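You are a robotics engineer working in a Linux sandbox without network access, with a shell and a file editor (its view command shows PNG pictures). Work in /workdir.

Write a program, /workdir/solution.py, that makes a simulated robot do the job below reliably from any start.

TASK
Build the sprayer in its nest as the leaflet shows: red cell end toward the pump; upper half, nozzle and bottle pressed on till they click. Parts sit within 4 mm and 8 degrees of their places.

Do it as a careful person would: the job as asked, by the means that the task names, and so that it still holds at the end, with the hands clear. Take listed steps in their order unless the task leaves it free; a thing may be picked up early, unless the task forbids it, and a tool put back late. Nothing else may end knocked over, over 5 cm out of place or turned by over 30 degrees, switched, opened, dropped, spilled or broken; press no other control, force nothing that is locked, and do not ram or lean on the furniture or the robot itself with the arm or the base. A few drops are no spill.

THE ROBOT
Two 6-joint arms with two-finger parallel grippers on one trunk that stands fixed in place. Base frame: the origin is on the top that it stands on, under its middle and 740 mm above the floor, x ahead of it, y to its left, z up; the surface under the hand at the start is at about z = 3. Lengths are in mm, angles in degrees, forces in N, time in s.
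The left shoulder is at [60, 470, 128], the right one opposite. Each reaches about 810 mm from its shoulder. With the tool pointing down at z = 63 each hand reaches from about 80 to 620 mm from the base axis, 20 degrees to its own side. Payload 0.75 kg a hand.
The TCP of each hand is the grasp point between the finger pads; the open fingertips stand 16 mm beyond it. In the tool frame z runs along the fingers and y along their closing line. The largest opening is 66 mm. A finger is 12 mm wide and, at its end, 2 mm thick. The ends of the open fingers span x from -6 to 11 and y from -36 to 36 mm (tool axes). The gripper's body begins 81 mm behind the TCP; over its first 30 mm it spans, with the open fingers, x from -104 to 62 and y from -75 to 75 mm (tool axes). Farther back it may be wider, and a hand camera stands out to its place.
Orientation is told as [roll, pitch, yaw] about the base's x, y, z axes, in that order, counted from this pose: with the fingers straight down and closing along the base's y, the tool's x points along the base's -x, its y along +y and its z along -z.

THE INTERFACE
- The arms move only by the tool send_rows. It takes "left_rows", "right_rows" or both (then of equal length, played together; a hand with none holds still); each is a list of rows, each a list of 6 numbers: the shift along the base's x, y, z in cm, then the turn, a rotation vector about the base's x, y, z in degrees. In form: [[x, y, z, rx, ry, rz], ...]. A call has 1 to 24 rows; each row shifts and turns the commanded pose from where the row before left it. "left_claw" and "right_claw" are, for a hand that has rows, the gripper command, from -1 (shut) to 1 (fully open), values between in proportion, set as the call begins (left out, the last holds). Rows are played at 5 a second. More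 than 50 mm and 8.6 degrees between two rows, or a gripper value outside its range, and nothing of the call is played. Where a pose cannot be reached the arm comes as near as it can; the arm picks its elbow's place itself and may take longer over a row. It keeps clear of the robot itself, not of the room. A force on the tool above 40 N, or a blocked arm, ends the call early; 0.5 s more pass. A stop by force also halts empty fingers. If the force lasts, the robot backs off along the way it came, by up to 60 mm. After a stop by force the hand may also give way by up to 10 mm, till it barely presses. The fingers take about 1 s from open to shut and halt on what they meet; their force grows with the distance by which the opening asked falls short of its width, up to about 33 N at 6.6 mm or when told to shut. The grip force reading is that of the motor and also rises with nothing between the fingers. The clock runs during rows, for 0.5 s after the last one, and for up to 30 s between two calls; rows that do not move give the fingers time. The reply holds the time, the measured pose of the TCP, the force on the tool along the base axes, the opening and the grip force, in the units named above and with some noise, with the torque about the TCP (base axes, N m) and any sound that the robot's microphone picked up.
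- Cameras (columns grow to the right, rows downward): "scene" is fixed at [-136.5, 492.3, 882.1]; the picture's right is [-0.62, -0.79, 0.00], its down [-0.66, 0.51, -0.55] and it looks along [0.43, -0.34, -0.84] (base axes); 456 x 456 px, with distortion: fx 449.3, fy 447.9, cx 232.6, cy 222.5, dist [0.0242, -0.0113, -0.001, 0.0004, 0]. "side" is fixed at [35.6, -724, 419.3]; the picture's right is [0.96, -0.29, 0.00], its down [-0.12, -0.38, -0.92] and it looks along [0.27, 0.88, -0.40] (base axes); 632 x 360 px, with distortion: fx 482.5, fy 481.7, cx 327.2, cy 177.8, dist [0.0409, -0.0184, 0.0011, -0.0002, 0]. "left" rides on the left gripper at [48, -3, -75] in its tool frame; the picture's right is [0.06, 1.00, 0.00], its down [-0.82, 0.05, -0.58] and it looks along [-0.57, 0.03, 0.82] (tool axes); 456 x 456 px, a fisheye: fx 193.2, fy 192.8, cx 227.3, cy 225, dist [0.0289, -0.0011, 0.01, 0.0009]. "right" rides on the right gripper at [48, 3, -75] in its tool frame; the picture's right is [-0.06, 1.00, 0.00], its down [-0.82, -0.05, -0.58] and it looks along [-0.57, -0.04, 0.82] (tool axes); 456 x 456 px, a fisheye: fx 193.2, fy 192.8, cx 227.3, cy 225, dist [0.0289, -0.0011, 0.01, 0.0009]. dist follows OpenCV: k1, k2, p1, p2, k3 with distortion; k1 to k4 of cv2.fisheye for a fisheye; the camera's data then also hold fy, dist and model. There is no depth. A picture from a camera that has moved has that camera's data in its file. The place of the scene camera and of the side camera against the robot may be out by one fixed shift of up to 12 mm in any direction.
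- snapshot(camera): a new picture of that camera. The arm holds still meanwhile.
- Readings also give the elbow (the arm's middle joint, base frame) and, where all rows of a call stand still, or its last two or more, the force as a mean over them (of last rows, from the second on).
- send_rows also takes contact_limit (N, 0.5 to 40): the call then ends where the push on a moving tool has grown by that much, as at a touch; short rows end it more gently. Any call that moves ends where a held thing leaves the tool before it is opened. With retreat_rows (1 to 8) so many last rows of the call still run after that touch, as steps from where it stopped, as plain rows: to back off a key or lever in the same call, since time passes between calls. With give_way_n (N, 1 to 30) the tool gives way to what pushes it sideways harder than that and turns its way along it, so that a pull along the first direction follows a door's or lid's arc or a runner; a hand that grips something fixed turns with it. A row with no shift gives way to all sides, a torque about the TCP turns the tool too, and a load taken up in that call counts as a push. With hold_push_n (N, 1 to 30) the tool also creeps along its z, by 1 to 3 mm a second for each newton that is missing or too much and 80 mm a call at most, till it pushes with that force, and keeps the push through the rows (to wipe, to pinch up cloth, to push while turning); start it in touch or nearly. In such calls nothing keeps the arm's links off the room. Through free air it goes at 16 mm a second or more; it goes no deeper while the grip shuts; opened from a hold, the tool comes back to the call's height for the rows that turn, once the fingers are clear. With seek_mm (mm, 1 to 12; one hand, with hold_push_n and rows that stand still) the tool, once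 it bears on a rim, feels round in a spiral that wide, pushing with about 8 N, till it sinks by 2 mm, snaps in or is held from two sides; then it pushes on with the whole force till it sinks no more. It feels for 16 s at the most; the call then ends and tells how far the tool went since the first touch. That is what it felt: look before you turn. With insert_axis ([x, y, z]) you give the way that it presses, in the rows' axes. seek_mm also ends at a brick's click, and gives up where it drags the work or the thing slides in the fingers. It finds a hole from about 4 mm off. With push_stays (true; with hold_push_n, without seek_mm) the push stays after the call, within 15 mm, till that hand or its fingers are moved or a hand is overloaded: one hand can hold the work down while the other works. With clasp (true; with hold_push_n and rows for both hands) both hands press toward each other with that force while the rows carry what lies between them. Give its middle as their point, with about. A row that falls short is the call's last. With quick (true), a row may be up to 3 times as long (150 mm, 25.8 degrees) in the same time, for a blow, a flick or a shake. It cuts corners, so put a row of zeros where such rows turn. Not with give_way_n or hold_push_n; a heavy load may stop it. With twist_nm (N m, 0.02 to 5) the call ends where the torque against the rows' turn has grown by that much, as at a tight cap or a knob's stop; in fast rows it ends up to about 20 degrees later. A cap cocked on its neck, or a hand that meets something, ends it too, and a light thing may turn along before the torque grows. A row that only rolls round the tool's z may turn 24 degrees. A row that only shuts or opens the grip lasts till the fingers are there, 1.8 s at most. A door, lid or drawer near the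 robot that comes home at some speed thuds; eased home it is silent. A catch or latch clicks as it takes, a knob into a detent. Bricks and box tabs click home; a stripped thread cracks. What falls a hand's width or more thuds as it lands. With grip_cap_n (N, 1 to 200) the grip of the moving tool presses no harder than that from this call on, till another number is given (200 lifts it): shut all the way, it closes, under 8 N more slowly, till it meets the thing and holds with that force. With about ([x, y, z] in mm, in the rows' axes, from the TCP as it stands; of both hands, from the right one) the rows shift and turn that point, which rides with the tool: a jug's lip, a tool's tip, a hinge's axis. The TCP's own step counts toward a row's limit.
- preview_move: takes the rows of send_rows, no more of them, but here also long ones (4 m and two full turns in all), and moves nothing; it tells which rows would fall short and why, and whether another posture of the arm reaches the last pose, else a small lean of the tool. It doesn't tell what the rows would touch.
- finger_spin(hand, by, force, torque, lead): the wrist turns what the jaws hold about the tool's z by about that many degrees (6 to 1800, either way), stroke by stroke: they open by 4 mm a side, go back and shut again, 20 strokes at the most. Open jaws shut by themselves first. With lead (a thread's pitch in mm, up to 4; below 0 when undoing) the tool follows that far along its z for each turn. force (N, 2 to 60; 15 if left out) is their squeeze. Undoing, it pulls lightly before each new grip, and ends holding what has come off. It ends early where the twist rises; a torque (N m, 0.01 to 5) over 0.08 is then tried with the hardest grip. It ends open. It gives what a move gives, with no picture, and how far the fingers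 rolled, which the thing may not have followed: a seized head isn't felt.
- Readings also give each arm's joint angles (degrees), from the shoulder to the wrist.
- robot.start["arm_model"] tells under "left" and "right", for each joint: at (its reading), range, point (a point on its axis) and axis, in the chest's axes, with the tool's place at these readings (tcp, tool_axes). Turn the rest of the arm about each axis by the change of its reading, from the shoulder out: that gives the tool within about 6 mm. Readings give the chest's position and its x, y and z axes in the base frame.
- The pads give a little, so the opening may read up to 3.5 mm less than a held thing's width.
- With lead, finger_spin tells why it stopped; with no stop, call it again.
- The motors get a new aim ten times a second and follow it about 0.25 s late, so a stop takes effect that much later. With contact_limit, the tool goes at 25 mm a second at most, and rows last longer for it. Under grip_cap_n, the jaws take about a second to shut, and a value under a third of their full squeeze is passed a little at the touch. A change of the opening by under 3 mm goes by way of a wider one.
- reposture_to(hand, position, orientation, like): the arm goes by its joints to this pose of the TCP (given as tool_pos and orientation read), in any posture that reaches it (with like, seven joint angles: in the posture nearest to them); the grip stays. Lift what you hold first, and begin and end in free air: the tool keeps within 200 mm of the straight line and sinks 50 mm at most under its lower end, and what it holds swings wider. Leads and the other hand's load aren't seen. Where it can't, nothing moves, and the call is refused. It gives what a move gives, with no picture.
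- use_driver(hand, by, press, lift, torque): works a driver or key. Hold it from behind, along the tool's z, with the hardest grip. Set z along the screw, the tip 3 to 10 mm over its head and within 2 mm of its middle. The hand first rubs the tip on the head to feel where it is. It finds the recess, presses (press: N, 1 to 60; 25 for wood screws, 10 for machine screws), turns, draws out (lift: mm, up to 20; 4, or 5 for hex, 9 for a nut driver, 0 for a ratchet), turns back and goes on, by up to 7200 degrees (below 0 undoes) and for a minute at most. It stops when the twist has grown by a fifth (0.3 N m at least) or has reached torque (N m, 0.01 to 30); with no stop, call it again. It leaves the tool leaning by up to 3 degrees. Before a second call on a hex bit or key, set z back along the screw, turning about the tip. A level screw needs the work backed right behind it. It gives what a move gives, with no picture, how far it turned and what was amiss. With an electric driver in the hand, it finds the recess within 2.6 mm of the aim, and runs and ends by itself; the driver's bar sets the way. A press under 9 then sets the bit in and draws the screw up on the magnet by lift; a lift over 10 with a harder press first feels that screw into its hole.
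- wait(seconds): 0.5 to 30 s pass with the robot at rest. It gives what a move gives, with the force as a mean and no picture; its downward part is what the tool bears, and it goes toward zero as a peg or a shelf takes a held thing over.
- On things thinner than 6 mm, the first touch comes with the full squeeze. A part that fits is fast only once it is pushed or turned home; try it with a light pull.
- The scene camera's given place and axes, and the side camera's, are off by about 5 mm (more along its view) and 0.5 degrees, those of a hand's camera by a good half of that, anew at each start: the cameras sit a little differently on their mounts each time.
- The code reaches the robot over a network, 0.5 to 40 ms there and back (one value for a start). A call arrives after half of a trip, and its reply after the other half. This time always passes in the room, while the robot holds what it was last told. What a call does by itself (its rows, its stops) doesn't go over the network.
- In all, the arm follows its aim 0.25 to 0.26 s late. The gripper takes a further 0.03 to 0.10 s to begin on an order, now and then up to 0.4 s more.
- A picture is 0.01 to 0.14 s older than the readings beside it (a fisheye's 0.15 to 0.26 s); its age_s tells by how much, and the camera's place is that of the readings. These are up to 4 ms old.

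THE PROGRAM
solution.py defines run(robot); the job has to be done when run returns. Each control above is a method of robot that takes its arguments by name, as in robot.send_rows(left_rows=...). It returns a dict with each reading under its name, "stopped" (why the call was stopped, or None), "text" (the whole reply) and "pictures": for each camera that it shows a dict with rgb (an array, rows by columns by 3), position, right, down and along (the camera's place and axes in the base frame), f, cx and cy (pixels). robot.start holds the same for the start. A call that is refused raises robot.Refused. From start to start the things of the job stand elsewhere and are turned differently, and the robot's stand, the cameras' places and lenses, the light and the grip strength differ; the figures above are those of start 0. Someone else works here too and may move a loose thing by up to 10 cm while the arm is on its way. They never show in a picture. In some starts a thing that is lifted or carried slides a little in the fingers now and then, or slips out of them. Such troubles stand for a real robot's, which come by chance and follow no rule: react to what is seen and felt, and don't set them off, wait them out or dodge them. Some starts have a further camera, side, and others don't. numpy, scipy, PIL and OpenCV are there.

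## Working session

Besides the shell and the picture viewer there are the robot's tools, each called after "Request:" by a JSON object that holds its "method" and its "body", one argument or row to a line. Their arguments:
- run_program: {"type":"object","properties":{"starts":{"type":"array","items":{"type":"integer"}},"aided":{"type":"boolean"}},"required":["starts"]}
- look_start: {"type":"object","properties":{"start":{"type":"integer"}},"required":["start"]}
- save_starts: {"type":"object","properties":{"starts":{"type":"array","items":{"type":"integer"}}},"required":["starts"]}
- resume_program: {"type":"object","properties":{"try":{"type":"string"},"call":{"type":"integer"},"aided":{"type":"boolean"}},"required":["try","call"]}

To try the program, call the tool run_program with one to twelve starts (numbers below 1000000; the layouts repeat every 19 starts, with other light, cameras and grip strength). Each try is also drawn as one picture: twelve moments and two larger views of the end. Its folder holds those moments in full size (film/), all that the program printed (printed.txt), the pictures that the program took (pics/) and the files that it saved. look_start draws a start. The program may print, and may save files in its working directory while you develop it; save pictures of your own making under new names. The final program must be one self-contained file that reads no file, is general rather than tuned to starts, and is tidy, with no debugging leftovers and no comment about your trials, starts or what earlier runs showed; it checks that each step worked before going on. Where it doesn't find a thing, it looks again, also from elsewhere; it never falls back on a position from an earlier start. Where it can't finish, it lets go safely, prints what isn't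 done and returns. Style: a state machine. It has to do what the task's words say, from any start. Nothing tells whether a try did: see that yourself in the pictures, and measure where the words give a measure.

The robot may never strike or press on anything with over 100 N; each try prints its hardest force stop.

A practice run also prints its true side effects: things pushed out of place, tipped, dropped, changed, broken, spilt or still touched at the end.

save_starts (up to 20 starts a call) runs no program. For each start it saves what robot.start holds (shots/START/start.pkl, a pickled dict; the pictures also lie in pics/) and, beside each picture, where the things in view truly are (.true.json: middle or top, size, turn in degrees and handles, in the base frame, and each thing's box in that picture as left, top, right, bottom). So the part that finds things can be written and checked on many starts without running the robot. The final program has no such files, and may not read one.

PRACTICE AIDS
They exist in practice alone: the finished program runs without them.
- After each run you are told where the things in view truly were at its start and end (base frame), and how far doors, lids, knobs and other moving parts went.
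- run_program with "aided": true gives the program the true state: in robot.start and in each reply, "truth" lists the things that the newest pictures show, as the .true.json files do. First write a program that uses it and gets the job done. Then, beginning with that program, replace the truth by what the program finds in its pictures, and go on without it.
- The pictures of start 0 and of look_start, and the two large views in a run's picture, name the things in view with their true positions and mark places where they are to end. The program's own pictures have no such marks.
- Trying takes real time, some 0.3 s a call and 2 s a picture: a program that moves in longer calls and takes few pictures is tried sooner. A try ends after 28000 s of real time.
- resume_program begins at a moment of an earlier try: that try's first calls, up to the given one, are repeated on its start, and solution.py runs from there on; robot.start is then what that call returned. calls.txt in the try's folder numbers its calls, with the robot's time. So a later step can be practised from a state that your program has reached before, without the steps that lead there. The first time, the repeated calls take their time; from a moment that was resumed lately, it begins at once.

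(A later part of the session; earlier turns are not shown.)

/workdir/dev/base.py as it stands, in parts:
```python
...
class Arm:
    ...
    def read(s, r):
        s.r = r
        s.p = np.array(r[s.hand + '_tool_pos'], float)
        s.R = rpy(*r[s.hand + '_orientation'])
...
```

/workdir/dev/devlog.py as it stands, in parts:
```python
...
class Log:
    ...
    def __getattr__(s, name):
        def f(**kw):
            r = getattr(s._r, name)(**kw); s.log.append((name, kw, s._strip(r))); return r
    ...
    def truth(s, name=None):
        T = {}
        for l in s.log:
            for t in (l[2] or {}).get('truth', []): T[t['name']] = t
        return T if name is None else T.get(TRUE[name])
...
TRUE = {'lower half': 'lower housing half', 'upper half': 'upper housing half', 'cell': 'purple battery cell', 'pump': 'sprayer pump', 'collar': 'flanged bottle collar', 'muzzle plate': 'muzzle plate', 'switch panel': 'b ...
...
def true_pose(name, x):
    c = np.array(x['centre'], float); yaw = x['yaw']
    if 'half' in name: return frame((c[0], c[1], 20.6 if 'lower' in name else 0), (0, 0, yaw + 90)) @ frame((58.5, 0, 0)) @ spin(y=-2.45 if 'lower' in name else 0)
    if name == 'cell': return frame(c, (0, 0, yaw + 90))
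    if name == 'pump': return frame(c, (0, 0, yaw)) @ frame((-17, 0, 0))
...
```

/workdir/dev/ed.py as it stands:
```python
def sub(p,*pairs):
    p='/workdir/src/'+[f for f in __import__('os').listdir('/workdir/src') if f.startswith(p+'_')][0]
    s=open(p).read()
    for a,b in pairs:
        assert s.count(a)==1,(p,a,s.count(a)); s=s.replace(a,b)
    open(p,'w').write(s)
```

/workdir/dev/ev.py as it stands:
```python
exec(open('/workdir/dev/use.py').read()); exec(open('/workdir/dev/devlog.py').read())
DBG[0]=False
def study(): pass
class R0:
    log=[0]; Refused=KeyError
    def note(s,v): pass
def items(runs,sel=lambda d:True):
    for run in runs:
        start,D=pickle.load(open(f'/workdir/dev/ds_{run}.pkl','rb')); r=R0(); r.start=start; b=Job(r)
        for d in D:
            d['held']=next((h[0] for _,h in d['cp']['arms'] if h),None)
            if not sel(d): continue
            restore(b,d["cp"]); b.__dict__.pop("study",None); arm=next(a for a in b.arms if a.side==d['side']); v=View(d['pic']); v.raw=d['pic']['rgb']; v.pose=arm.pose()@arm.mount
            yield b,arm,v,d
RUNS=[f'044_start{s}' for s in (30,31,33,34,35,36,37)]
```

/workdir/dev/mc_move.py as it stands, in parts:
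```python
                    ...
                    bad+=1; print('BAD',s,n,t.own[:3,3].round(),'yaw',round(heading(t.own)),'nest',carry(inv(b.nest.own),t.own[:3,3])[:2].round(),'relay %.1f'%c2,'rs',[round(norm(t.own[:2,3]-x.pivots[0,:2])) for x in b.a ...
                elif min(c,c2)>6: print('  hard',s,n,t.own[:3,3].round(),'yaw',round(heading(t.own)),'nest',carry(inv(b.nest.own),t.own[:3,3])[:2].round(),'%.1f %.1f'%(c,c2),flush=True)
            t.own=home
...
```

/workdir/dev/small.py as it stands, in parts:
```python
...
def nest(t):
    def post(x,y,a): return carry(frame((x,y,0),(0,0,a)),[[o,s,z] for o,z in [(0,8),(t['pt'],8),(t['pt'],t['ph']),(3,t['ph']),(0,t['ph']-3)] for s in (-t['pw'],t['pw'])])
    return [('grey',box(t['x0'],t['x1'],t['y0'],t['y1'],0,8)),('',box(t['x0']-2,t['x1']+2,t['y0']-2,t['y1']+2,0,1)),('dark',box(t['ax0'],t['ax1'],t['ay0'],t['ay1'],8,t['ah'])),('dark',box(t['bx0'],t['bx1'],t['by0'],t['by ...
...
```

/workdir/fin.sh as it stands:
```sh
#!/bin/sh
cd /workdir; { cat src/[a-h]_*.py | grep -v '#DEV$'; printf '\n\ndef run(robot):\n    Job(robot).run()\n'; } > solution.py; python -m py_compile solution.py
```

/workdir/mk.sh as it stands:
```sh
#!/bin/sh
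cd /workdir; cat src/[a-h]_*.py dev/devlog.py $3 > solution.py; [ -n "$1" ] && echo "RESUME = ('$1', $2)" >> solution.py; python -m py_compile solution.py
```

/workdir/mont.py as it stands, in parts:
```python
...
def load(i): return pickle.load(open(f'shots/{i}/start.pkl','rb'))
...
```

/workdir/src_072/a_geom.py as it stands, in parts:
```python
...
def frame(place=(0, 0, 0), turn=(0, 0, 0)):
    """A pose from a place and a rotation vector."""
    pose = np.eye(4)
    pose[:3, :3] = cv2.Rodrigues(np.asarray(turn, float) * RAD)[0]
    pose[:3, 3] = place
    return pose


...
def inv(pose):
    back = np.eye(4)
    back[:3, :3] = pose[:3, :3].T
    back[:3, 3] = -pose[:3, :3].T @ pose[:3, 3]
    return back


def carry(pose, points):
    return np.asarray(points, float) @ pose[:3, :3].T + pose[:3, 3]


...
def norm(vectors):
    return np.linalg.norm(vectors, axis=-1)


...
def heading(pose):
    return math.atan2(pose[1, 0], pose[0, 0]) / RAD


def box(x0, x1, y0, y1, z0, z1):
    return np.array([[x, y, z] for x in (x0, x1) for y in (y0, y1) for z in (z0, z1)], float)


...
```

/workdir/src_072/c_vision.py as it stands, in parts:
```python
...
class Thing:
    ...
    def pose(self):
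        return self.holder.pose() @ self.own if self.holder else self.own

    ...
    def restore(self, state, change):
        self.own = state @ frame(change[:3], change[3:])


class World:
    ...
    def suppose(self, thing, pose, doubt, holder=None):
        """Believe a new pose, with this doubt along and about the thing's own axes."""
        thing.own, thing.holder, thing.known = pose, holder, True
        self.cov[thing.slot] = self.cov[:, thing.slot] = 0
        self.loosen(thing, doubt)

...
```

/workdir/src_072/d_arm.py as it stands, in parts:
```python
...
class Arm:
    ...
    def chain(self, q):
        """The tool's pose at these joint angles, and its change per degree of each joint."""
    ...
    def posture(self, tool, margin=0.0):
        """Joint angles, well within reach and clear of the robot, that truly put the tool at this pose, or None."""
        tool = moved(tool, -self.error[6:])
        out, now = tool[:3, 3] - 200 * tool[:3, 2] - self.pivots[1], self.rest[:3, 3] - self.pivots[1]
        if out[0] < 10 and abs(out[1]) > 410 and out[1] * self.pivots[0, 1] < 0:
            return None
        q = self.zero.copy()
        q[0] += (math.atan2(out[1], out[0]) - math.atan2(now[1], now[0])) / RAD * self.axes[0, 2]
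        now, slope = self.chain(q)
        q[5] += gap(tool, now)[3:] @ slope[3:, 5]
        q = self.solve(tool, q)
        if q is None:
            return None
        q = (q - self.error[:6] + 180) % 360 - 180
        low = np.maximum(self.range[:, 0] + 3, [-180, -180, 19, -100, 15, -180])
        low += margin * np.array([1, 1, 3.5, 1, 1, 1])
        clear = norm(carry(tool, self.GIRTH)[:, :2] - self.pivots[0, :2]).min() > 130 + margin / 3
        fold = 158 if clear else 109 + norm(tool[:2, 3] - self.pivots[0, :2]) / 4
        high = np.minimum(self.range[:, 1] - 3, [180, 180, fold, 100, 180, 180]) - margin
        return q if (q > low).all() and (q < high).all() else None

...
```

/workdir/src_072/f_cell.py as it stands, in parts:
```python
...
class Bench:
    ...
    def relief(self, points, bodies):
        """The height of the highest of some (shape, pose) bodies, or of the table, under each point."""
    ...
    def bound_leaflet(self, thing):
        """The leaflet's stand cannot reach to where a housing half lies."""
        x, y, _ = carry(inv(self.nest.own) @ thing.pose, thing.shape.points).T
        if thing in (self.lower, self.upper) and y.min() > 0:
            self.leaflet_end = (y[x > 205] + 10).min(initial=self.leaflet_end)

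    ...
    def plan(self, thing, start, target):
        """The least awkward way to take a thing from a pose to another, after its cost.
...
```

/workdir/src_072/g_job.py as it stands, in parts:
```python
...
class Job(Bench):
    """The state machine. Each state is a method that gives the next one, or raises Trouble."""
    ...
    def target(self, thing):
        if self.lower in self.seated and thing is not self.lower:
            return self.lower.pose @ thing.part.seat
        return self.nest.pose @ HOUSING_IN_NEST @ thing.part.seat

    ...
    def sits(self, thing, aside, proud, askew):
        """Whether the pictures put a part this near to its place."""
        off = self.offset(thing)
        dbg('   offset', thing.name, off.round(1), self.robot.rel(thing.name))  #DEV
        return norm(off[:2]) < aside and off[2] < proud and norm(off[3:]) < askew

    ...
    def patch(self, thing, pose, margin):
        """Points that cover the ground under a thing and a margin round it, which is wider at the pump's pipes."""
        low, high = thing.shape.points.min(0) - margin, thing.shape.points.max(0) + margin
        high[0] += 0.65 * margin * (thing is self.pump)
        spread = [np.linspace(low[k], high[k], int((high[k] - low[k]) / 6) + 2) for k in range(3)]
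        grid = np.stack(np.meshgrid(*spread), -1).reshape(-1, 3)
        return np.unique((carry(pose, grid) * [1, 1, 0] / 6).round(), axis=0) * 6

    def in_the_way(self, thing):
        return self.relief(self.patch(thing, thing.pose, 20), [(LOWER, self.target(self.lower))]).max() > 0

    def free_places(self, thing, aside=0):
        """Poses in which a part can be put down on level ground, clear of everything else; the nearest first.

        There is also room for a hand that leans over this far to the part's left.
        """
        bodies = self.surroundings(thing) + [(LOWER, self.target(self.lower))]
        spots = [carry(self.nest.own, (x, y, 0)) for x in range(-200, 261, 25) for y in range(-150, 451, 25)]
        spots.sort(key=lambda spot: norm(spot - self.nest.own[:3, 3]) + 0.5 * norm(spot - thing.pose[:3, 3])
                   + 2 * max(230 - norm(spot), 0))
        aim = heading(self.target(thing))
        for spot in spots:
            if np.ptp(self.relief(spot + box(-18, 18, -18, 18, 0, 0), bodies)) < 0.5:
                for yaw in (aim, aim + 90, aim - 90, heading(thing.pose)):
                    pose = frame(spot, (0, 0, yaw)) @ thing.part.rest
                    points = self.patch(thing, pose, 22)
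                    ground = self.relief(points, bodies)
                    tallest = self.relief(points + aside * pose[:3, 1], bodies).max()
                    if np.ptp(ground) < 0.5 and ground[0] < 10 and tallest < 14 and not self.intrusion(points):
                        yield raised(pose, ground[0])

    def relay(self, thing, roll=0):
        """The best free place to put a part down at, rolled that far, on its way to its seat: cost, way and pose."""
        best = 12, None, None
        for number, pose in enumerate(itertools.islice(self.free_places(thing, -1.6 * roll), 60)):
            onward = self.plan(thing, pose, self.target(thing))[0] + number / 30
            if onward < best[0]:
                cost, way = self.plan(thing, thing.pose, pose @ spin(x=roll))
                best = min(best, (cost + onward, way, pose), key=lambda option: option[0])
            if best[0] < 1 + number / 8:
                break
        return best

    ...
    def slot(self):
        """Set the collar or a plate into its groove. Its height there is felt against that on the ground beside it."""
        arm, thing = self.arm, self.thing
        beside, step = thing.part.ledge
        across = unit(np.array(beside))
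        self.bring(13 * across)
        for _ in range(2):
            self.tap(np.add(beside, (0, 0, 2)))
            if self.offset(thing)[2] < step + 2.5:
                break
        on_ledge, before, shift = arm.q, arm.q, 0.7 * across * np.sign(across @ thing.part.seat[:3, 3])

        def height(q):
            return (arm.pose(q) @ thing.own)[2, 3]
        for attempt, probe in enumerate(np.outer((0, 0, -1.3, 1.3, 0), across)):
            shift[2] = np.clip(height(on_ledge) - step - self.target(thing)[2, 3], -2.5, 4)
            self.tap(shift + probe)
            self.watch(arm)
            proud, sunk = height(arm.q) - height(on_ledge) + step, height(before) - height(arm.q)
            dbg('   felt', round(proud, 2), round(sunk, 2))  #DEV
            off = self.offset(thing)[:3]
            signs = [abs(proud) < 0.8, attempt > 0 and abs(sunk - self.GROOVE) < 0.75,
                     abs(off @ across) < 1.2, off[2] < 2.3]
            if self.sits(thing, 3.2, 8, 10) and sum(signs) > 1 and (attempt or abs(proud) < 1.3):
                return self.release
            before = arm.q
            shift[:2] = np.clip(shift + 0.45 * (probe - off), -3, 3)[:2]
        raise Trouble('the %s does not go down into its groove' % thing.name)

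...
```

```bash
cd /workdir; cat > /tmp/e.py <<'E'
exec(open('dev/ed.py').read())
sub('g',("""            if self.sits(thing, 3.2, 8, 10) and sum(signs) > 1 and (attempt or abs(proud) < 1.3):
""","""            on_rim = 2 < proud < 4.5
            if self.sits(thing, 3.2, 8, 10) and sum(signs) > 1 + on_rim and (attempt or abs(proud) < 1.3):
"""))
E
python /tmp/e.py; cat > dev/reach.py <<'E'
exec(open('/workdir/dev/ev.py').read())
r=R0(); r.start=pickle.load(open('/workdir/runs/072_start243/log.pkl','rb'))[0][2]; b=Job(r)
restore(b,pickle.load(open('/workdir/runs/072_start243/cps.pkl','rb'))[70])
arm=b.arms[1]; m=0
rng=np.random.default_rng(0)
for _ in range(3000):
    q=np.array([rng.uniform(-90,90),rng.uniform(-20,100),19,rng.uniform(-60,60),rng.uniform(15,150),0]); T=arm.chain(q)[0]
    m=max(m,norm(T[:3,3]-200*T[:3,2]-arm.pivots[1]))
print('max wrist',m, arm.pivots.round())
t=b.cell
print(b.nest.own[:3,3],b.pump.pose[:3,3],heading(b.pump.pose))
for n,p in enumerate(itertools.islice(b.free_places(t),140)):
    if n%4==0 or n<12: print(n,p[:2,3].round(),round(heading(p)),end=' | ')
import cProfile,pstats
pr=cProfile.Profile(); pr.enable(); c=b.plan(t,t.pose,b.target(t)); pr.disable(); print(c[0]); pstats.Stats(pr).sort_stats('cumtime').print_stats(7)
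E
python dev/reach.py 2>&1 | cut -c1-1800
```

```text
max wrist 604.6835743623355 [[  60. -470.   80.]
 [  60. -470.  128.]
 [ 139. -401.  415.]
 [ 290. -269.  416.]
 [ 365. -203.  417.]
 [ 364. -204.  312.]]
[234.28  32.24   0.  ] [208.31 -86.66  18.38] 127.98774678030917
0 [258. 182.] 0 | 1 [283. 183.] 0 | 2 [308. 183.] 0 | 3 [233. 207.] 0 | 4 [233. 207.] 90 | 5 [233. 207.] -90 | 6 [233. 207.] 44 | 7 [258. 207.] 0 | 8 [258. 207.] 90 | 9 [258. 207.] -90 | 10 [258. 207.] 44 | 11 [208. 207.] 0 | 12 [208. 207.] 90 | 16 [283. 208.] 90 | 20 [183. 207.] 90 | 24 [308. 208.] 90 | 28 [158. 207.] 90 | 32 [333. 208.] -90 | 36 [133. 206.] -90 | 40 [233. 232.] -90 | 44 [258. 232.] -90 | 48 [208. 232.] -90 | 52 [283. 233.] -90 | 56 [183. 232.] -90 | 60 [108. 206.] -90 | 64 [308. 233.] -90 | 68 [158. 232.] -90 | 72 [333. 233.] -90 | 76 [133. 231.] -90 | 80 [232. 257.] 0 | 84 [257. 257.] 0 | 88 [358. 233.] 44 | 92 [207. 257.] 44 | 96 [282. 258.] 44 | 100 [182. 257.] 44 | 104 [108. 231.] 44 | 108 [ 83. 206.] 44 | 112 [307. 258.] 44 | 116 [157. 257.] 44 | 120 [332. 258.] 44 | 124 [ 83. 231.] 44 | 128 [132. 256.] 0 | 132 [ 85. -94.] 90 | 136 [357. 258.] -90 | 12
         1745931 function calls in 1.801 seconds

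   Ordered by: cumulative time
   List reduced from 126 to 7 due to restriction <7>

   ncalls  tottime  percall  cumtime  percall filename:lineno(function)
        1    0.005    0.005    1.801    1.801 /workdir/src/f_cell.py:368(plan)
      336    0.009    0.000    1.509    0.004 /workdir/src/d_arm.py:68(posture)
      335    0.056    0.000    1.406    0.004 /workdir/src/d_arm.py:56(solve)
     5230    0.232    0.000    0.921    0.000 /workdir/src/d_arm.py:44(chain)
     5230    0.099    0.000    0.397    0.000 /workdir/src/a_geom.py:55(gap)
    32642    0.081    0.000    0.312    0.000 /workdir/src/a_geom.py:32(frame)
      196    0.002    0.000    0.221    0.001 /workdir/src/f_cell.py:360(stubbed)
```

```bash
cd /workdir; cat > /tmp/e.py <<'E'
exec(open('dev/ed.py').read())
sub('d',("""        if out[0] < 10 and abs(out[1]) > 410 and out[1] * self.pivots[0, 1] < 0:
""","""        if norm(out) > 620 or out[0] < 10 and abs(out[1]) > 410 and out[1] * self.pivots[0, 1] < 0:
"""))
sub('g',("""        \"\"\"Poses in which a part can be put down on level ground, clear of everything else; the nearest first.
""","""        \"\"\"Poses in which a part can be put down on level ground, clear of everything; roomy and near ones first.
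"""),
("""        for spot in spots:
            if np.ptp(self.relief(spot + box(-18, 18, -18, 18, 0, 0), bodies)) < 0.5:
""","""        for margin, spot in itertools.product((22, 10), spots):
            if np.ptp(self.relief(spot + (margin - 4) * box(-1, 1, -1, 1, 0, 0), bodies)) < 0.5:
"""),
("points = self.patch(thing, pose, 22)","points = self.patch(thing, pose, margin)"),
("""    def relay(self, thing, roll=0):
""","""    def spanned(self, *poses):
        \"\"\"Whether there is one arm that stands near enough to each of these poses.\"\"\"
        distances = np.array([[norm(pose[:2, 3] - arm.pivots[0, :2]) for arm in self.arms] for pose in poses])
        return (distances <= np.maximum(distances.min(1, keepdims=True), 650)).all(0).any()

    def relay(self, thing, roll=0):
"""),
("""        best = 12, None, None
        for number, pose in enumerate(itertools.islice(self.free_places(thing, -1.6 * roll), 60)):
""","""        best = 12, None, None
        places = (pose for pose in self.free_places(thing, -1.6 * roll)
                  if self.spanned(thing.pose, pose) and self.spanned(pose, self.target(thing)))
        for number, pose in enumerate(itertools.islice(places, 60)):
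"""))
E
python /tmp/e.py; cat > dev/relay1.py <<'E'
exec(open('/workdir/dev/ev.py').read())
r=R0(); r.start=pickle.load(open('/workdir/runs/072_start243/log.pkl','rb'))[0][2]; b=Job(r)
restore(b,pickle.load(open('/workdir/runs/072_start243/cps.pkl','rb'))[70])
t=b.cell; t0=time.time(); c,w,p=b.relay(t); print(c,w and w[0].side,None if p is None else (p[:3,3].round(),heading(p)),time.time()-t0)
for n,p in enumerate(itertools.islice((p for p in b.free_places(t) if b.spanned(t.pose,p) and b.spanned(p,b.target(t))),60)):
    print(n,p[:2,3].round(),round(heading(p)),'%.1f %.1f'%(b.plan(t,t.pose,p)[0],b.plan(t,p,b.target(t))[0]),end=' | ')
E
time python dev/relay1.py
```

```text
1.8156421487961318 right (array([ 85., -94.,   7.]), -89.60253834934572) 4.924751281738281
0 [  86. -119.] 90 1.2 1.1 | 1 [  86. -119.] -90 1.5 1.1 | 2 [ 85. -94.] 90 2.9 0.2 | 3 [ 85. -94.] -90 1.5 0.2 | 4 [ 83. 156.] 90 7.0 0.1 | 5 [ 83. 156.] -90 3.1 0.1 | 6 [ 83. 156.] 44 12.0 0.2 | 7 [  61. -119.] 0 1.2 2.1 | 8 [  61. -119.] 90 5.3 8.7 | 9 [  61. -119.] -90 2.2 10.0 | 10 [  61. -119.] 44 1.2 1.2 | 11 [ 83. 131.] 90 4.0 0.1 | 12 [ 83. 131.] -90 1.6 0.1 | 13 [ 84. 106.] 90 3.1 0.1 | 14 [ 84. 106.] -90 1.5 0.1 | 15 [ 60. -94.] 0 1.2 1.2 | 16 [ 60. -94.] 44 1.2 1.2 | 17 [ 58. 156.] 0 12.0 0.2 | 18 [ 58. 156.] 90 12.0 0.1 | 19 [ 58. 156.] -90 12.0 0.1 | 20 [ 58. 156.] 44 12.0 0.2 | 21 [  36. -119.] 0 1.2 2.0 | 22 [  36. -119.] 90 5.9 8.7 | 23 [  36. -119.] -90 2.9 9.8 | 24 [  36. -119.] 44 1.6 5.8 | 25 [ 58. 131.] 0 12.0 0.2 | 26 [ 58. 131.] 90 12.0 1.1 | 27 [ 58. 131.] -90 12.0 1.1 | 28 [ 58. 131.] 44 12.0 0.2 | 29 [ 33. 156.] 0 12.0 0.2 | 30 [ 33. 156.] 90 12.0 0.1 | 31 [ 33. 156.] -90 12.0 0.1 | 32 [ 33. 156.] 44 12.0 0.2 | 33 [ 59. 106.] 0 3.7 0.2 | 34 [ 59. 106.] 90 12.0 2.1 | 35 [ 59. 106.] -90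 12.0 2.1 | 36 [ 59. 106.] 44 12.0 0.2 | 37 [ 35. -94.] 0 2.1 2.1 | 38 [ 33. 131.] 0 12.0 0.2 | 39 [ 33. 131.] 90 12.0 1.1 | 40 [ 33. 131.] -90 12.0 1.1 | 41 [ 33. 131.] 44 12.0 0.2 | 42 [ 34. 106.] 0 3.2 1.1 | 43 [235. -18.] 90 1.2 0.1 | 44 [235. -18.] -90 1.3 0.1 | 45 [209.   7.] 0 1.2 0.1 | 46 [210. -18.] 90 1.2 0.1 | 47 [210. -18.] -90 1.3 0.1 | 48 [210. -18.] 44 1.2 0.2 | 49 [184.   7.] 0 1.2 0.1 | 50 [160. -18.] 44 1.2 0.2 | 51 [159.   7.] 0 1.2 0.1 | 52 [  86. -119.] 90 1.2 1.1 | 53 [  86. -119.] -90 1.5 1.1 | 54 [  86. -119.] 44 1.2 1.0 | 55 [ 85. -94.] 0 1.2 0.2 | 56 [ 85. -94.] 90 2.9 0.2 | 57 [ 85. -94.] -90 1.5 0.2 | 58 [ 85. -94.] 44 1.2 0.2 | 59 [ 83. 156.] 0 12.0 0.2 | 
real	0m32.551s
user	0m32.616s
sys	0m0.076s
```

```bash
cd /workdir; cat > dev/seq.py <<'E'
exec(open('/workdir/dev/ev.py').read())
TR=pickle.load(open('/workdir/dev/truth.pkl','rb'))
for s in range(19):
    r=R0(); r.start=pickle.load(open(f'/workdir/shots/{s}/start.pkl','rb')); b=Job(r); d=TR[s]
    off=((np.array(d['sprayer bottle']['centre'][:2])-[239,-322])/50).round()*50
    b.world.suppose(b.nest,frame((285+off[0],-20+off[1],0)),np.ones(6))
    for n,t in b.things.items():
        b.world.suppose(t,b.nest.own@t.part.stock if t.part.stock is not None else true_pose(n,d[TRUE[n]]),np.ones(6)); b.bound_leaflet(t)
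    o=[]
    def rel(t,tag):
        c,w,p=b.relay(t)
        o.append('%s %s %.1f %s %s %d;'%(tag,t.name[:4],c,w and w[0].side[0],None if p is None else carry(inv(b.nest.own),p[:3,3])[:2].round(),heading(p) if p is not None else 0))
        return c,p
    for t in (b.cell,b.pump,b.upper):
        if b.in_the_way(t):
            c,p=rel(t,'aside')
            if p is not None: t.own=p
    for t in b.things.values():
        c=b.plan(t,t.pose,b.target(t))[0]
        if c>(3 if t.part.ledge else 5) and t.part.entry is None: rel(t,'relay(%.1f)'%c)
        b.seated.append(t); t.own=b.target(t)
    print(s,*o,flush=True)
E
(timeout 500 python dev/seq.py > /tmp/new.txt &  SRC=src_071 timeout 500 python dev/seq.py > /tmp/old.txt; wait); diff /tmp/old.txt /tmp/new.txt
```

```text
5c5
< 4 aside cell 0.2 r [-25. -50.] 0; aside pump 0.3 l [-125.  200.] 0; relay(3.3) swit 1.1 r [-50. -75.] 0;
---
> 4 aside cell 0.2 r [-25. -50.] 0; aside pump 0.3 l [-125.  200.] -180; relay(3.3) swit 1.1 r [-50. -75.] 0;
10c10
< 9 aside cell 1.2 l [ 50. 175.] 90; aside pump 1.1 l [100. 175.] -90; relay(12.0) swit 4.4 r [ 25. 175.] 90;
---
> 9 aside cell 1.2 l [ 50. 175.] 90; aside pump 1.1 l [100. 200.] -90; relay(12.0) swit 5.5 r [-175. -150.] 0;
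14,16c14,16
< 13 aside cell 6.1 r [-50. -75.] 0; aside pump 0.4 r [-175. -150.] 0;
< 14 aside pump 0.1 r [-50. -50.] -90; relay(12.0) cell 7.5 r [-75. 175.] -90; relay(12.0) swit 0.4 r [-50. -50.] 0;
< 15 relay(12.0) cell 1.7 r [-25. -50.] 0; relay(12.0) swit 0.4 r [-50. -50.] 0;
---
> 13 aside cell 6.1 l [150. 250.] 0; aside pump 0.1 l [-50. -50.] -90;
> 14 aside pump 0.1 r [-50. -50.] -90; relay(12.0) cell 6.2 r [-150.  125.] -90; relay(12.0) swit 0.4 r [-50. -50.] 0;
> 15 relay(12.0) cell 2.2 r [-150. -125.] -90; relay(12.0) swit 0.4 r [-50. -50.] 0;
18c18
< 17 aside pump 0.2 l [-50. -50.] -90; relay(10.0) cell 2.2 r [-150. -150.] 90; relay(12.0) swit 0.4 r [-50. -50.] 0;
---
> 17 aside pump 0.2 l [-50. -50.] -90; relay(10.0) cell 1.0 r [-150. -125.] 90; relay(12.0) swit 0.4 r [-50. -50.] 0;
```

```bash
cd /workdir; cat > /tmp/e.py <<'E'
exec(open('dev/ed.py').read())
sub('g',("keepdims=True), 650)","keepdims=True), 690)"),("itertools.islice(places, 60)","itertools.islice(places, 80)"))
E
python /tmp/e.py; sed -i 's/^for n,p in enumerate/for n,p in [] and enumerate/' dev/relay1.py; (timeout 500 python dev/seq.py > /tmp/new.txt & python dev/relay1.py; wait); diff /tmp/old.txt /tmp/new.txt | grep '>'; for r in 071_start237 072_start256; do grep -A3 "STATE park switch" runs/$r/dbg.txt | head -1; python - <<E
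import pickle
c=pickle.load(open('/workdir/runs/$r/cps.pkl','rb'))
for k,v in c.items():
    if v['tag']=='park':
        j=dict((a[1],b) for a,b in v['job'][1]); print(k,j['thing'][1],j['arm'][1],j['parking'][1][:3,3].round())
E
done
```

```text
2.907783576969663 right (array([  86., -119.,    7.]), 90.39746165065428) 11.656840324401855
> 4 aside cell 0.2 r [-25. -50.] 0; aside pump 0.3 l [-125.  200.] -180; relay(3.3) swit 1.1 r [-50. -75.] 0;
> 9 aside cell 1.2 l [ 50. 175.] 90; aside pump 1.1 l [100. 200.] -90; relay(12.0) swit 4.4 r [ 25. 175.] 90;
> 13 aside cell 6.1 l [150. 250.] 0; aside pump 0.1 l [-50. -50.] -90;
> 14 aside pump 0.1 r [-50. -50.] -90; relay(12.0) cell 6.7 r [-150.  150.] -90; relay(12.0) swit 0.4 r [-50. -50.] 0;
> 15 relay(12.0) cell 3.1 r [-150. -150.] 90; relay(12.0) swit 0.4 r [-50. -50.] 0;
> 17 aside pump 0.2 l [-50. -50.] -90; relay(10.0) cell 1.0 r [-150. -125.] 90; relay(12.0) swit 0.4 r [-50. -50.] 0;
STATE park switch panel call 430
23 cell left [182. 201.   7.]
59 pump left [233. 201.  12.]
93 lower half left [-42. 229.  20.]
206 pump left [208. 202.  12.]
237 pump left [208. 202.  12.]
430 switch panel right [133. 202.  17.]
STATE park switch panel call 574
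30 cell left [185. 202.   7.]
59 pump left [235. 228.  12.]
87 lower half left [-40. 229.  20.]
177 pump left [210. 228.  12.]
208 pump left [210. 228.  12.]
263 pump left [185. 228.  12.]
298 pump left [160. 228.  12.]
354 pump left [160. 228.  12.]
386 pump left [160. 228.  12.]
418 pump left [160. 228.  12.]
574 switch panel right [135. 203.  17.]
```

```bash
cd /workdir; sed -i 's/^        def f(\*\*kw):$/        def f(**kw):\n            if len(s.log) > 1300 and not RESUME: raise RuntimeError("dev call limit")/' dev/devlog.py; ./fin.sh; awk 'length>120{print FILENAME": "FNR": "length}' solution.py; python dev/lint.py | head -3 | cut -c1-100; rm -rf src_073; cp -r src src_073; ./mk.sh
```

```text
undefined set()
nodoc ['spin', 'inv', 'carry', 'raised', 'norm', 'unit', 'heading', 'box', 'end_plate', 'handle_grip
```

Request:
{"method": "run_program", "body": {
  "starts": [262,265,280,264,275,281,284,263,266,267,269,271],
  "aided": true
}}

```text
start 262: the program ran to its end; ended at 698 s after 490 calls; force stops 0; side effects: none; picture: runs/073_start262/film.png
truly, at the start (base frame, mm): lower housing half middle [141.0, 260.0, 8.0], turned -71.0 degrees; sprayer pump middle [200.0, -77.0, 20.0], turned 127.0 degrees; purple battery cell middle [267.0, -357.0, 7.0], turned -45.0 degrees; flanged bottle collar middle [180.0, -211.0, 20.0], turned -90.0 degrees; black-keyed switch panel middle [345.0, -174.0, 23.0], turned 0.0 degrees; muzzle plate middle [345.0, -251.0, 23.0], turned 0.0 degrees; upper housing half middle [504.0, 313.0, 10.0], turned 22.0 degrees; spray nozzle middle [284.0, -277.0, 15.0], turned 0.0 degrees; sprayer bottle middle [189.0, -272.0, 24.0], turned -90.0 degrees; sprayer leaflet middle [519.0, -96.0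, 133.0], turned -86.0 degrees
truly, at the end (base frame, mm): lower housing half middle [234.0, 31.0, 18.0], turned -90.0 degrees; sprayer pump middle [294.0, 28.0, 28.0], turned -90.0 degrees; purple battery cell middle [196.0, 114.0, 23.0], turned -92.0 degrees; flanged bottle collar middle [267.0, -26.0, 28.0], turned -91.0 degrees; black-keyed switch panel middle [294.0, 126.0, 28.0], turned 0.0 degrees; muzzle plate middle [294.0, -68.0, 28.0], turned 0.0 degrees; upper housing half middle [234.0, 32.0, 38.0], turned -90.0 degrees; spray nozzle middle [294.0, -77.0, 27.0], turned -2.0 degrees; sprayer bottle middle [221.0, -26.0, 27.0], turned -91.0 degrees; sprayer leaflet middle [519.0, -96.0, 133.0], turned -86.0 degrees
The sprayer is built.

start 265: the program ran to its end; ended at 656 s after 490 calls; force stops 0; side effects: none; picture: runs/073_start265/film.png
truly, at the start (base frame, mm): lower housing half middle [314.0, 220.0, 8.0], turned -117.0 degrees; sprayer pump middle [425.0, -482.0, 12.0], turned -144.0 degrees; purple battery cell middle [218.0, -239.0, 13.0], turned 59.0 degrees; flanged bottle collar middle [280.0, -311.0, 20.0], turned -90.0 degrees; black-keyed switch panel middle [445.0, -274.0, 23.0], turned 0.0 degrees; muzzle plate middle [445.0, -351.0, 23.0], turned 0.0 degrees; upper housing half middle [590.0, 349.0, 10.0], turned -153.0 degrees; spray nozzle middle [385.0, -377.0, 15.0], turned 0.0 degrees; sprayer bottle middle [289.0, -372.0, 24.0], turned -90.0 degrees; sprayer leaflet middle [605.0, -201.0, 133.0], turned -88.0 degrees
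truly, at the end (base frame, mm): lower housing half middle [334.0, -69.0, 18.0], turned -89.0 degrees; sprayer pump middle [393.0, -71.0, 28.0], turned -89.0 degrees; purple battery cell middle [292.0, 13.0, 23.0], turned -89.0 degrees; flanged bottle collar middle [367.0, -126.0, 28.0], turned -90.0 degrees; black-keyed switch panel middle [392.0, 25.0, 28.0], turned 1.0 degrees; muzzle plate middle [394.0, -167.0, 28.0], turned 1.0 degrees; upper housing half middle [333.0, -69.0, 38.0], turned -90.0 degrees; spray nozzle middle [394.0, -176.0, 28.0], turned 1.0 degrees; sprayer bottle middle [321.0, -126.0, 27.0], turned -90.0 degrees; sprayer leaflet middle [605.0, -201.0, 133.0], turned -88.0 degrees
truly, parts that move: door lever turns from 0 (shut) to 40 (open) degrees: -0 at the start, -0 to -0 on the way, -0 at the end
The sprayer is built.

start 280: the program ran to its end; ended at 1025 s after 752 calls; force stops 0; side effects: none; picture: runs/073_start280/film.png
truly, at the start (base frame, mm): lower housing half middle [219.0, 318.0, 8.0], turned -98.0 degrees; sprayer pump middle [267.0, -96.0, 20.0], turned -116.0 degrees; purple battery cell middle [181.0, -362.0, 7.0], turned -112.0 degrees; flanged bottle collar middle [180.0, -211.0, 20.0], turned -90.0 degrees; black-keyed switch panel middle [345.0, -174.0, 23.0], turned 0.0 degrees; muzzle plate middle [345.0, -251.0, 23.0], turned 0.0 degrees; upper housing half middle [468.0, 330.0, 10.0], turned 22.0 degrees; spray nozzle middle [284.0, -277.0, 15.0], turned 0.0 degrees; sprayer bottle middle [189.0, -272.0, 24.0], turned -90.0 degrees; sprayer leaflet middle [498.0, -26.0, 133.0], turned -87.0 degrees
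truly, at the end (base frame, mm): lower housing half middle [234.0, 30.0, 18.0], turned -89.0 degrees; sprayer pump middle [293.0, 27.0, 28.0], turned -89.0 degrees; purple battery cell middle [192.0, 109.0, 23.0], turned -90.0 degrees; flanged bottle collar middle [267.0, -28.0, 28.0], turned -91.0 degrees; black-keyed switch panel middle [292.0, 124.0, 28.0], turned 1.0 degrees; muzzle plate middle [295.0, -69.0, 28.0], turned 1.0 degrees; upper housing half middle [234.0, 30.0, 38.0], turned -89.0 degrees; spray nozzle middle [295.0, -78.0, 28.0], turned 1.0 degrees; sprayer bottle middle [221.0, -27.0, 27.0], turned -91.0 degrees; sprayer leaflet middle [498.0, -26.0, 133.0], turned -87.0 degrees
Setback: the lower half has swung in the fingers
Setback: the collar does not go down into its groove
Setback: the muzzle plate does not go down into its groove
The sprayer is built.

start 264: the program ran to its end; ended at 747 s after 557 calls; force stops 0; side effects: none; picture: runs/073_start264/film.png
truly, at the start (base frame, mm): lower housing half middle [277.0, 322.0, 8.0], turned -112.0 degrees; sprayer pump middle [357.0, 67.0, 20.0], turned 143.0 degrees; purple battery cell middle [440.0, -129.0, 13.0], turned -79.0 degrees; flanged bottle collar middle [280.0, -211.0, 20.0], turned -90.0 degrees; black-keyed switch panel middle [445.0, -174.0, 23.0], turned 0.0 degrees; muzzle plate middle [445.0, -251.0, 23.0], turned 0.0 degrees; upper housing half middle [527.0, 366.0, 10.0], turned -89.0 degrees; spray nozzle middle [384.0, -277.0, 15.0], turned 0.0 degrees; sprayer bottle middle [289.0, -272.0, 24.0], turned -90.0 degrees; sprayer leaflet middle [610.0, -74.0, 133.0], turned -86.0 degrees
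truly, at the end (base frame, mm): lower housing half middle [334.0, 31.0, 18.0], turned -89.0 degrees; sprayer pump middle [393.0, 28.0, 28.0], turned -89.0 degrees; purple battery cell middle [293.0, 112.0, 23.0], turned -90.0 degrees; flanged bottle collar middle [367.0, -27.0, 28.0], turned -90.0 degrees; black-keyed switch panel middle [392.0, 126.0, 28.0], turned 1.0 degrees; muzzle plate middle [394.0, -68.0, 28.0], turned 1.0 degrees; upper housing half middle [333.0, 31.0, 38.0], turned -90.0 degrees; spray nozzle middle [394.0, -76.0, 27.0], turned 0.0 degrees; sprayer bottle middle [321.0, -27.0, 27.0], turned -90.0 degrees
truly, parts that move: door lever turns from 0 (shut) to 40 (open) degrees: -0 at the start, -0 to -0 on the way, -0 at the end
The sprayer is built.

start 275: the program ran to its end; ended at 891 s after 636 calls; force stops 0; side effects: none; picture: runs/073_start275/film.png
truly, at the start (base frame, mm): lower housing half middle [21.0, 251.0, 8.0], turned -69.0 degrees; sprayer pump middle [149.0, -106.0, 15.0], turned 28.0 degrees; purple battery cell middle [120.0, 7.0, 15.0], turned 76.0 degrees; flanged bottle collar middle [80.0, -211.0, 20.0], turned -90.0 degrees; black-keyed switch panel middle [245.0, -175.0, 23.0], turned 0.0 degrees; muzzle plate middle [245.0, -251.0, 23.0], turned 0.0 degrees; upper housing half middle [351.0, 405.0, 10.0], turned -139.0 degrees; spray nozzle middle [184.0, -277.0, 15.0], turned 0.0 degrees; sprayer bottle middle [89.0, -272.0, 24.0], turned -90.0 degrees; sprayer leaflet middle [424.0, -98.0, 133.0], turned -90.0 degrees
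truly, at the end (base frame, mm): lower housing half middle [133.0, 31.0, 18.0], turned -89.0 degrees; sprayer pump middle [193.0, 29.0, 28.0], turned -89.0 degrees; purple battery cell middle [94.0, 109.0, 23.0], turned -89.0 degrees; flanged bottle collar middle [167.0, -27.0, 28.0], turned -90.0 degrees; black-keyed switch panel middle [191.0, 125.0, 28.0], turned 1.0 degrees; muzzle plate middle [195.0, -68.0, 28.0], turned 1.0 degrees; upper housing half middle [134.0, 31.0, 38.0], turned -89.0 degrees; spray nozzle middle [195.0, -77.0, 27.0], turned 2.0 degrees; sprayer bottle middle [121.0, -27.0, 27.0], turned -90.0 degrees; sprayer leaflet middle [424.0, -98.0, 133.0], turned -90.0 degrees
truly, parts that move: door lever turns from 0 (shut) to 40 (open) degrees: -0 at the start, -0 to -0 on the way, -0 at the end
Setback: the lower half has swung in the fingers
The sprayer is built.

start 281: the program ran to its end; ended at 733 s after 508 calls; force stops 0; side effects: none; picture: runs/073_start281/film.png
truly, at the start (base frame, mm): lower housing half middle [141.0, 260.0, 8.0], turned -71.0 degrees; sprayer pump middle [200.0, -77.0, 20.0], turned 127.0 degrees; purple battery cell middle [267.0, -357.0, 7.0], turned -45.0 degrees; flanged bottle collar middle [180.0, -211.0, 20.0], turned -90.0 degrees; black-keyed switch panel middle [345.0, -175.0, 23.0], turned 0.0 degrees; muzzle plate middle [345.0, -251.0, 23.0], turned 0.0 degrees; upper housing half middle [505.0, 313.0, 10.0], turned 22.0 degrees; spray nozzle middle [284.0, -277.0, 15.0], turned 0.0 degrees; sprayer bottle middle [189.0, -272.0, 24.0], turned -90.0 degrees; sprayer leaflet middle [519.0, -96.0, 133.0], turned -86.0 degrees
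truly, at the end (base frame, mm): lower housing half middle [234.0, 32.0, 18.0], turned -89.0 degrees; sprayer pump middle [293.0, 31.0, 28.0], turned -89.0 degrees; purple battery cell middle [192.0, 110.0, 23.0], turned -89.0 degrees; flanged bottle collar middle [267.0, -26.0, 28.0], turned -90.0 degrees; black-keyed switch panel middle [292.0, 127.0, 28.0], turned 1.0 degrees; muzzle plate middle [294.0, -67.0, 28.0], turned 1.0 degrees; upper housing half middle [233.0, 32.0, 38.0], turned -89.0 degrees; spray nozzle middle [294.0, -76.0, 27.0], turned 0.0 degrees; sprayer bottle middle [221.0, -26.0, 27.0], turned -90.0 degrees; sprayer leaflet middle [519.0, -96.0, 133.0], turned -86.0 degrees
The sprayer is built.

start 284: the program ran to its end; ended at 634 s after 458 calls; force stops 0; side effects: none; picture: runs/073_start284/film.png
truly, at the start (base frame, mm): lower housing half middle [314.0, 220.0, 8.0], turned -117.0 degrees; sprayer pump middle [425.0, -482.0, 12.0], turned -144.0 degrees; purple battery cell middle [218.0, -239.0, 13.0], turned 59.0 degrees; flanged bottle collar middle [280.0, -311.0, 20.0], turned -90.0 degrees; black-keyed switch panel middle [445.0, -274.0, 23.0], turned 0.0 degrees; muzzle plate middle [445.0, -351.0, 23.0], turned 0.0 degrees; upper housing half middle [590.0, 349.0, 10.0], turned -153.0 degrees; spray nozzle middle [385.0, -377.0, 15.0], turned 0.0 degrees; sprayer bottle middle [289.0, -372.0, 24.0], turned -90.0 degrees; sprayer leaflet middle [605.0, -201.0, 133.0], turned -88.0 degrees
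truly, at the end (base frame, mm): lower housing half middle [334.0, -69.0, 18.0], turned -89.0 degrees; sprayer pump middle [393.0, -72.0, 28.0], turned -89.0 degrees; purple battery cell middle [295.0, 12.0, 23.0], turned -88.0 degrees; flanged bottle collar middle [367.0, -126.0, 28.0], turned -90.0 degrees; black-keyed switch panel middle [391.0, 26.0, 28.0], turned 2.0 degrees; muzzle plate middle [395.0, -167.0, 28.0], turned 1.0 degrees; upper housing half middle [334.0, -69.0, 38.0], turned -89.0 degrees; spray nozzle middle [395.0, -176.0, 28.0], turned 0.0 degrees; sprayer bottle middle [322.0, -127.0, 27.0], turned -90.0 degrees; sprayer leaflet middle [605.0, -201.0, 133.0], turned -88.0 degrees
truly, parts that move: door lever turns from 0 (shut) to 40 (open) degrees: -0 at the start, -0 to -0 on the way, -0 at the end
The sprayer is built.

start 263: the program ran to its end; ended at 755 s after 589 calls; force stops 0; side effects: none; picture: runs/073_start263/film.png
truly, at the start (base frame, mm): lower housing half middle [222.0, 252.0, 8.0], turned -76.0 degrees; sprayer pump middle [270.0, -192.0, 18.0], turned 89.0 degrees; purple battery cell middle [345.0, -112.0, 11.0], turned -134.0 degrees; flanged bottle collar middle [180.0, -211.0, 20.0], turned -90.0 degrees; black-keyed switch panel middle [345.0, -174.0, 23.0], turned 0.0 degrees; muzzle plate middle [345.0, -251.0, 23.0], turned 0.0 degrees; upper housing half middle [479.0, 363.0, 10.0], turned 97.0 degrees; spray nozzle middle [284.0, -277.0, 15.0], turned 0.0 degrees; sprayer bottle middle [189.0, -272.0, 24.0], turned -90.0 degrees; sprayer leaflet middle [521.0, -75.0, 133.0], turned -89.0 degrees
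truly, at the end (base frame, mm): lower housing half middle [234.0, 31.0, 18.0], turned -89.0 degrees; sprayer pump middle [293.0, 30.0, 28.0], turned -89.0 degrees; purple battery cell middle [194.0, 111.0, 23.0], turned -89.0 degrees; flanged bottle collar middle [267.0, -26.0, 28.0], turned -89.0 degrees; black-keyed switch panel middle [292.0, 126.0, 28.0], turned 1.0 degrees; muzzle plate middle [295.0, -67.0, 28.0], turned 1.0 degrees; upper housing half middle [234.0, 31.0, 38.0], turned -89.0 degrees; spray nozzle middle [295.0, -76.0, 28.0], turned 0.0 degrees; sprayer bottle middle [222.0, -27.0, 27.0], turned -89.0 degrees; sprayer leaflet middle [521.0, -75.0, 133.0], turned -89.0 degrees
Setback: a latch has come undone
The sprayer is built.

start 266: the program ran to its end; ended at 805 s after 591 calls; force stops 0; side effects: none; picture: runs/073_start266/film.png
truly, at the start (base frame, mm): lower housing half middle [160.0, 267.0, 8.0], turned -68.0 degrees; sprayer pump middle [370.0, -110.0, 12.0], turned -8.0 degrees; purple battery cell middle [309.0, 49.0, 15.0], turned -113.0 degrees; flanged bottle collar middle [230.0, -211.0, 20.0], turned -90.0 degrees; black-keyed switch panel middle [395.0, -174.0, 23.0], turned 0.0 degrees; muzzle plate middle [395.0, -251.0, 23.0], turned 0.0 degrees; upper housing half middle [445.0, 387.0, 10.0], turned -85.0 degrees; spray nozzle middle [334.0, -277.0, 15.0], turned 0.0 degrees; sprayer bottle middle [239.0, -272.0, 24.0], turned -90.0 degrees; sprayer leaflet middle [552.0, -105.0, 133.0], turned -88.0 degrees
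truly, at the end (base frame, mm): lower housing half middle [284.0, 31.0, 18.0], turned -89.0 degrees; sprayer pump middle [343.0, 29.0, 28.0], turned -89.0 degrees; purple battery cell middle [245.0, 110.0, 23.0], turned -89.0 degrees; flanged bottle collar middle [317.0, -26.0, 28.0], turned -90.0 degrees; black-keyed switch panel middle [341.0, 125.0, 28.0], turned 1.0 degrees; muzzle plate middle [345.0, -67.0, 28.0], turned 1.0 degrees; upper housing half middle [284.0, 31.0, 38.0], turned -89.0 degrees; spray nozzle middle [345.0, -77.0, 28.0], turned 1.0 degrees; sprayer bottle middle [271.0, -26.0, 27.0], turned -90.0 degrees; sprayer leaflet middle [552.0, -105.0, 133.0], turned -88.0 degrees
Setback: the upper half is not where it was
The sprayer is built.

start 267: the program ran to its end; ended at 624 s after 465 calls; force stops 0; side effects: none; picture: runs/073_start267/film.png
truly, at the start (base frame, mm): lower housing half middle [142.0, 186.0, 8.0], turned -64.0 degrees; sprayer pump middle [96.0, -175.0, 12.0], turned 114.0 degrees; purple battery cell middle [303.0, -473.0, 7.0], turned -128.0 degrees; flanged bottle collar middle [230.0, -261.0, 20.0], turned -90.0 degrees; black-keyed switch panel middle [395.0, -224.0, 23.0], turned 0.0 degrees; muzzle plate middle [395.0, -301.0, 23.0], turned 0.0 degrees; upper housing half middle [470.0, 399.0, 10.0], turned 76.0 degrees; spray nozzle middle [334.0, -327.0, 15.0], turned 0.0 degrees; sprayer bottle middle [239.0, -322.0, 24.0], turned -90.0 degrees; sprayer leaflet middle [560.0, -90.0, 133.0], turned -92.0 degrees
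truly, at the end (base frame, mm): lower housing half middle [284.0, -19.0, 18.0], turned -89.0 degrees; sprayer pump middle [343.0, -20.0, 28.0], turned -89.0 degrees; purple battery cell middle [244.0, 60.0, 23.0], turned -89.0 degrees; flanged bottle collar middle [317.0, -77.0, 28.0], turned -90.0 degrees; black-keyed switch panel middle [343.0, 75.0, 28.0], turned 1.0 degrees; muzzle plate middle [344.0, -118.0, 28.0], turned 1.0 degrees; upper housing half middle [284.0, -19.0, 38.0], turned -90.0 degrees; spray nozzle middle [344.0, -127.0, 28.0], turned -1.0 degrees; sprayer bottle middle [272.0, -77.0, 27.0], turned -90.0 degrees; sprayer leaflet middle [560.0, -90.0, 133.0], turned -92.0 degrees
truly, parts that move: door lever turns from 0 (shut) to 40 (open) degrees: -0 at the start, -0 to -0 on the way, -0 at the end
The sprayer is built.

start 269: the program ran to its end; ended at 696 s after 513 calls; force stops 0; side effects: none; picture: runs/073_start269/film.png
truly, at the start (base frame, mm): lower housing half middle [207.0, 248.0, 8.0], turned -96.0 degrees; sprayer pump middle [154.0, -172.0, 18.0], turned 110.0 degrees; purple battery cell middle [276.0, -406.0, 7.0], turned -86.0 degrees; flanged bottle collar middle [130.0, -261.0, 20.0], turned -90.0 degrees; black-keyed switch panel middle [295.0, -224.0, 23.0], turned 0.0 degrees; muzzle plate middle [295.0, -301.0, 23.0], turned 0.0 degrees; upper housing half middle [448.0, 301.0, 10.0], turned 175.0 degrees; spray nozzle middle [234.0, -327.0, 15.0], turned 0.0 degrees; sprayer bottle middle [139.0, -322.0, 24.0], turned -90.0 degrees; sprayer leaflet middle [468.0, -129.0, 133.0], turned -93.0 degrees
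truly, at the end (base frame, mm): lower housing half middle [184.0, -21.0, 18.0], turned -89.0 degrees; sprayer pump middle [243.0, -20.0, 28.0], turned -89.0 degrees; purple battery cell middle [144.0, 58.0, 23.0], turned -89.0 degrees; flanged bottle collar middle [217.0, -78.0, 28.0], turned -89.0 degrees; black-keyed switch panel middle [241.0, 74.0, 28.0], turned 1.0 degrees; muzzle plate middle [245.0, -119.0, 28.0], turned 1.0 degrees; upper housing half middle [184.0, -21.0, 38.0], turned -89.0 degrees; spray nozzle middle [245.0, -128.0, 27.0], turned 1.0 degrees; sprayer bottle middle [172.0, -79.0, 27.0], turned -89.0 degrees; sprayer leaflet middle [468.0, -129.0, 133.0], turned -93.0 degrees
The sprayer is built.

start 271: the program ran to its end; ended at 1709 s after 1300 calls; force stops 0; side effects: sg cover is still touched; sg nozzle is still touched; picture: runs/073_start271/film.png
truly, at the start (base frame, mm): lower housing half middle [367.0, 294.0, 8.0], turned -101.0 degrees; sprayer pump middle [370.0, -22.0, 20.0], turned 140.0 degrees; purple battery cell middle [227.0, -378.0, 7.0], turned 74.0 degrees; flanged bottle collar middle [280.0, -211.0, 20.0], turned -90.0 degrees; black-keyed switch panel middle [445.0, -175.0, 23.0], turned 0.0 degrees; muzzle plate middle [445.0, -251.0, 23.0], turned 0.0 degrees; upper housing half middle [644.0, 303.0, 10.0], turned 29.0 degrees; spray nozzle middle [384.0, -277.0, 15.0], turned 0.0 degrees; sprayer bottle middle [289.0, -272.0, 24.0], turned -90.0 degrees; sprayer leaflet middle [634.0, -70.0, 133.0], turned -90.0 degrees
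truly, at the end (base frame, mm): lower housing half middle [334.0, 33.0, 18.0], turned -89.0 degrees; sprayer pump middle [393.0, 33.0, 28.0], turned -88.0 degrees; purple battery cell middle [292.0, 112.0, 23.0], turned -89.0 degrees; flanged bottle collar middle [368.0, -25.0, 28.0], turned -89.0 degrees; black-keyed switch panel middle [391.0, 128.0, 28.0], turned 2.0 degrees; muzzle plate middle [400.0, -100.0, 13.0], turned -59.0 degrees; upper housing half middle [334.0, 32.0, 38.0], turned -88.0 degrees; spray nozzle middle [401.0, -69.0, 30.0], turned 180.0 degrees; sprayer bottle middle [289.0, -272.0, 24.0], turned -90.0 degrees; sprayer leaflet middle [634.0, -70.0, 133.0], turned -90.0 degrees
Setback: the lower half does not lie in the fingers as it should
Setback: the nozzle does not click
Setback: a latch has come undone
Setback: a latch has come undone
Setback: a latch has come undone
Setback: the nozzle does not click
Setback: the nozzle does not click
Setback: a latch has come undone
Setback: a latch has come undone
elf.robot.send_rows(**{self.side + '_rows': rows[first:first + 24]}, **claw)
  File "solution.py", line 2038, in f
    if len(s.log) > 1300 and not RESUME: raise RuntimeError("dev call limit")
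                                         ^^^^^^^^^^^^^^^^^^^^^^^^^^^^^^^^^^^^
RuntimeError: dev call limit
```

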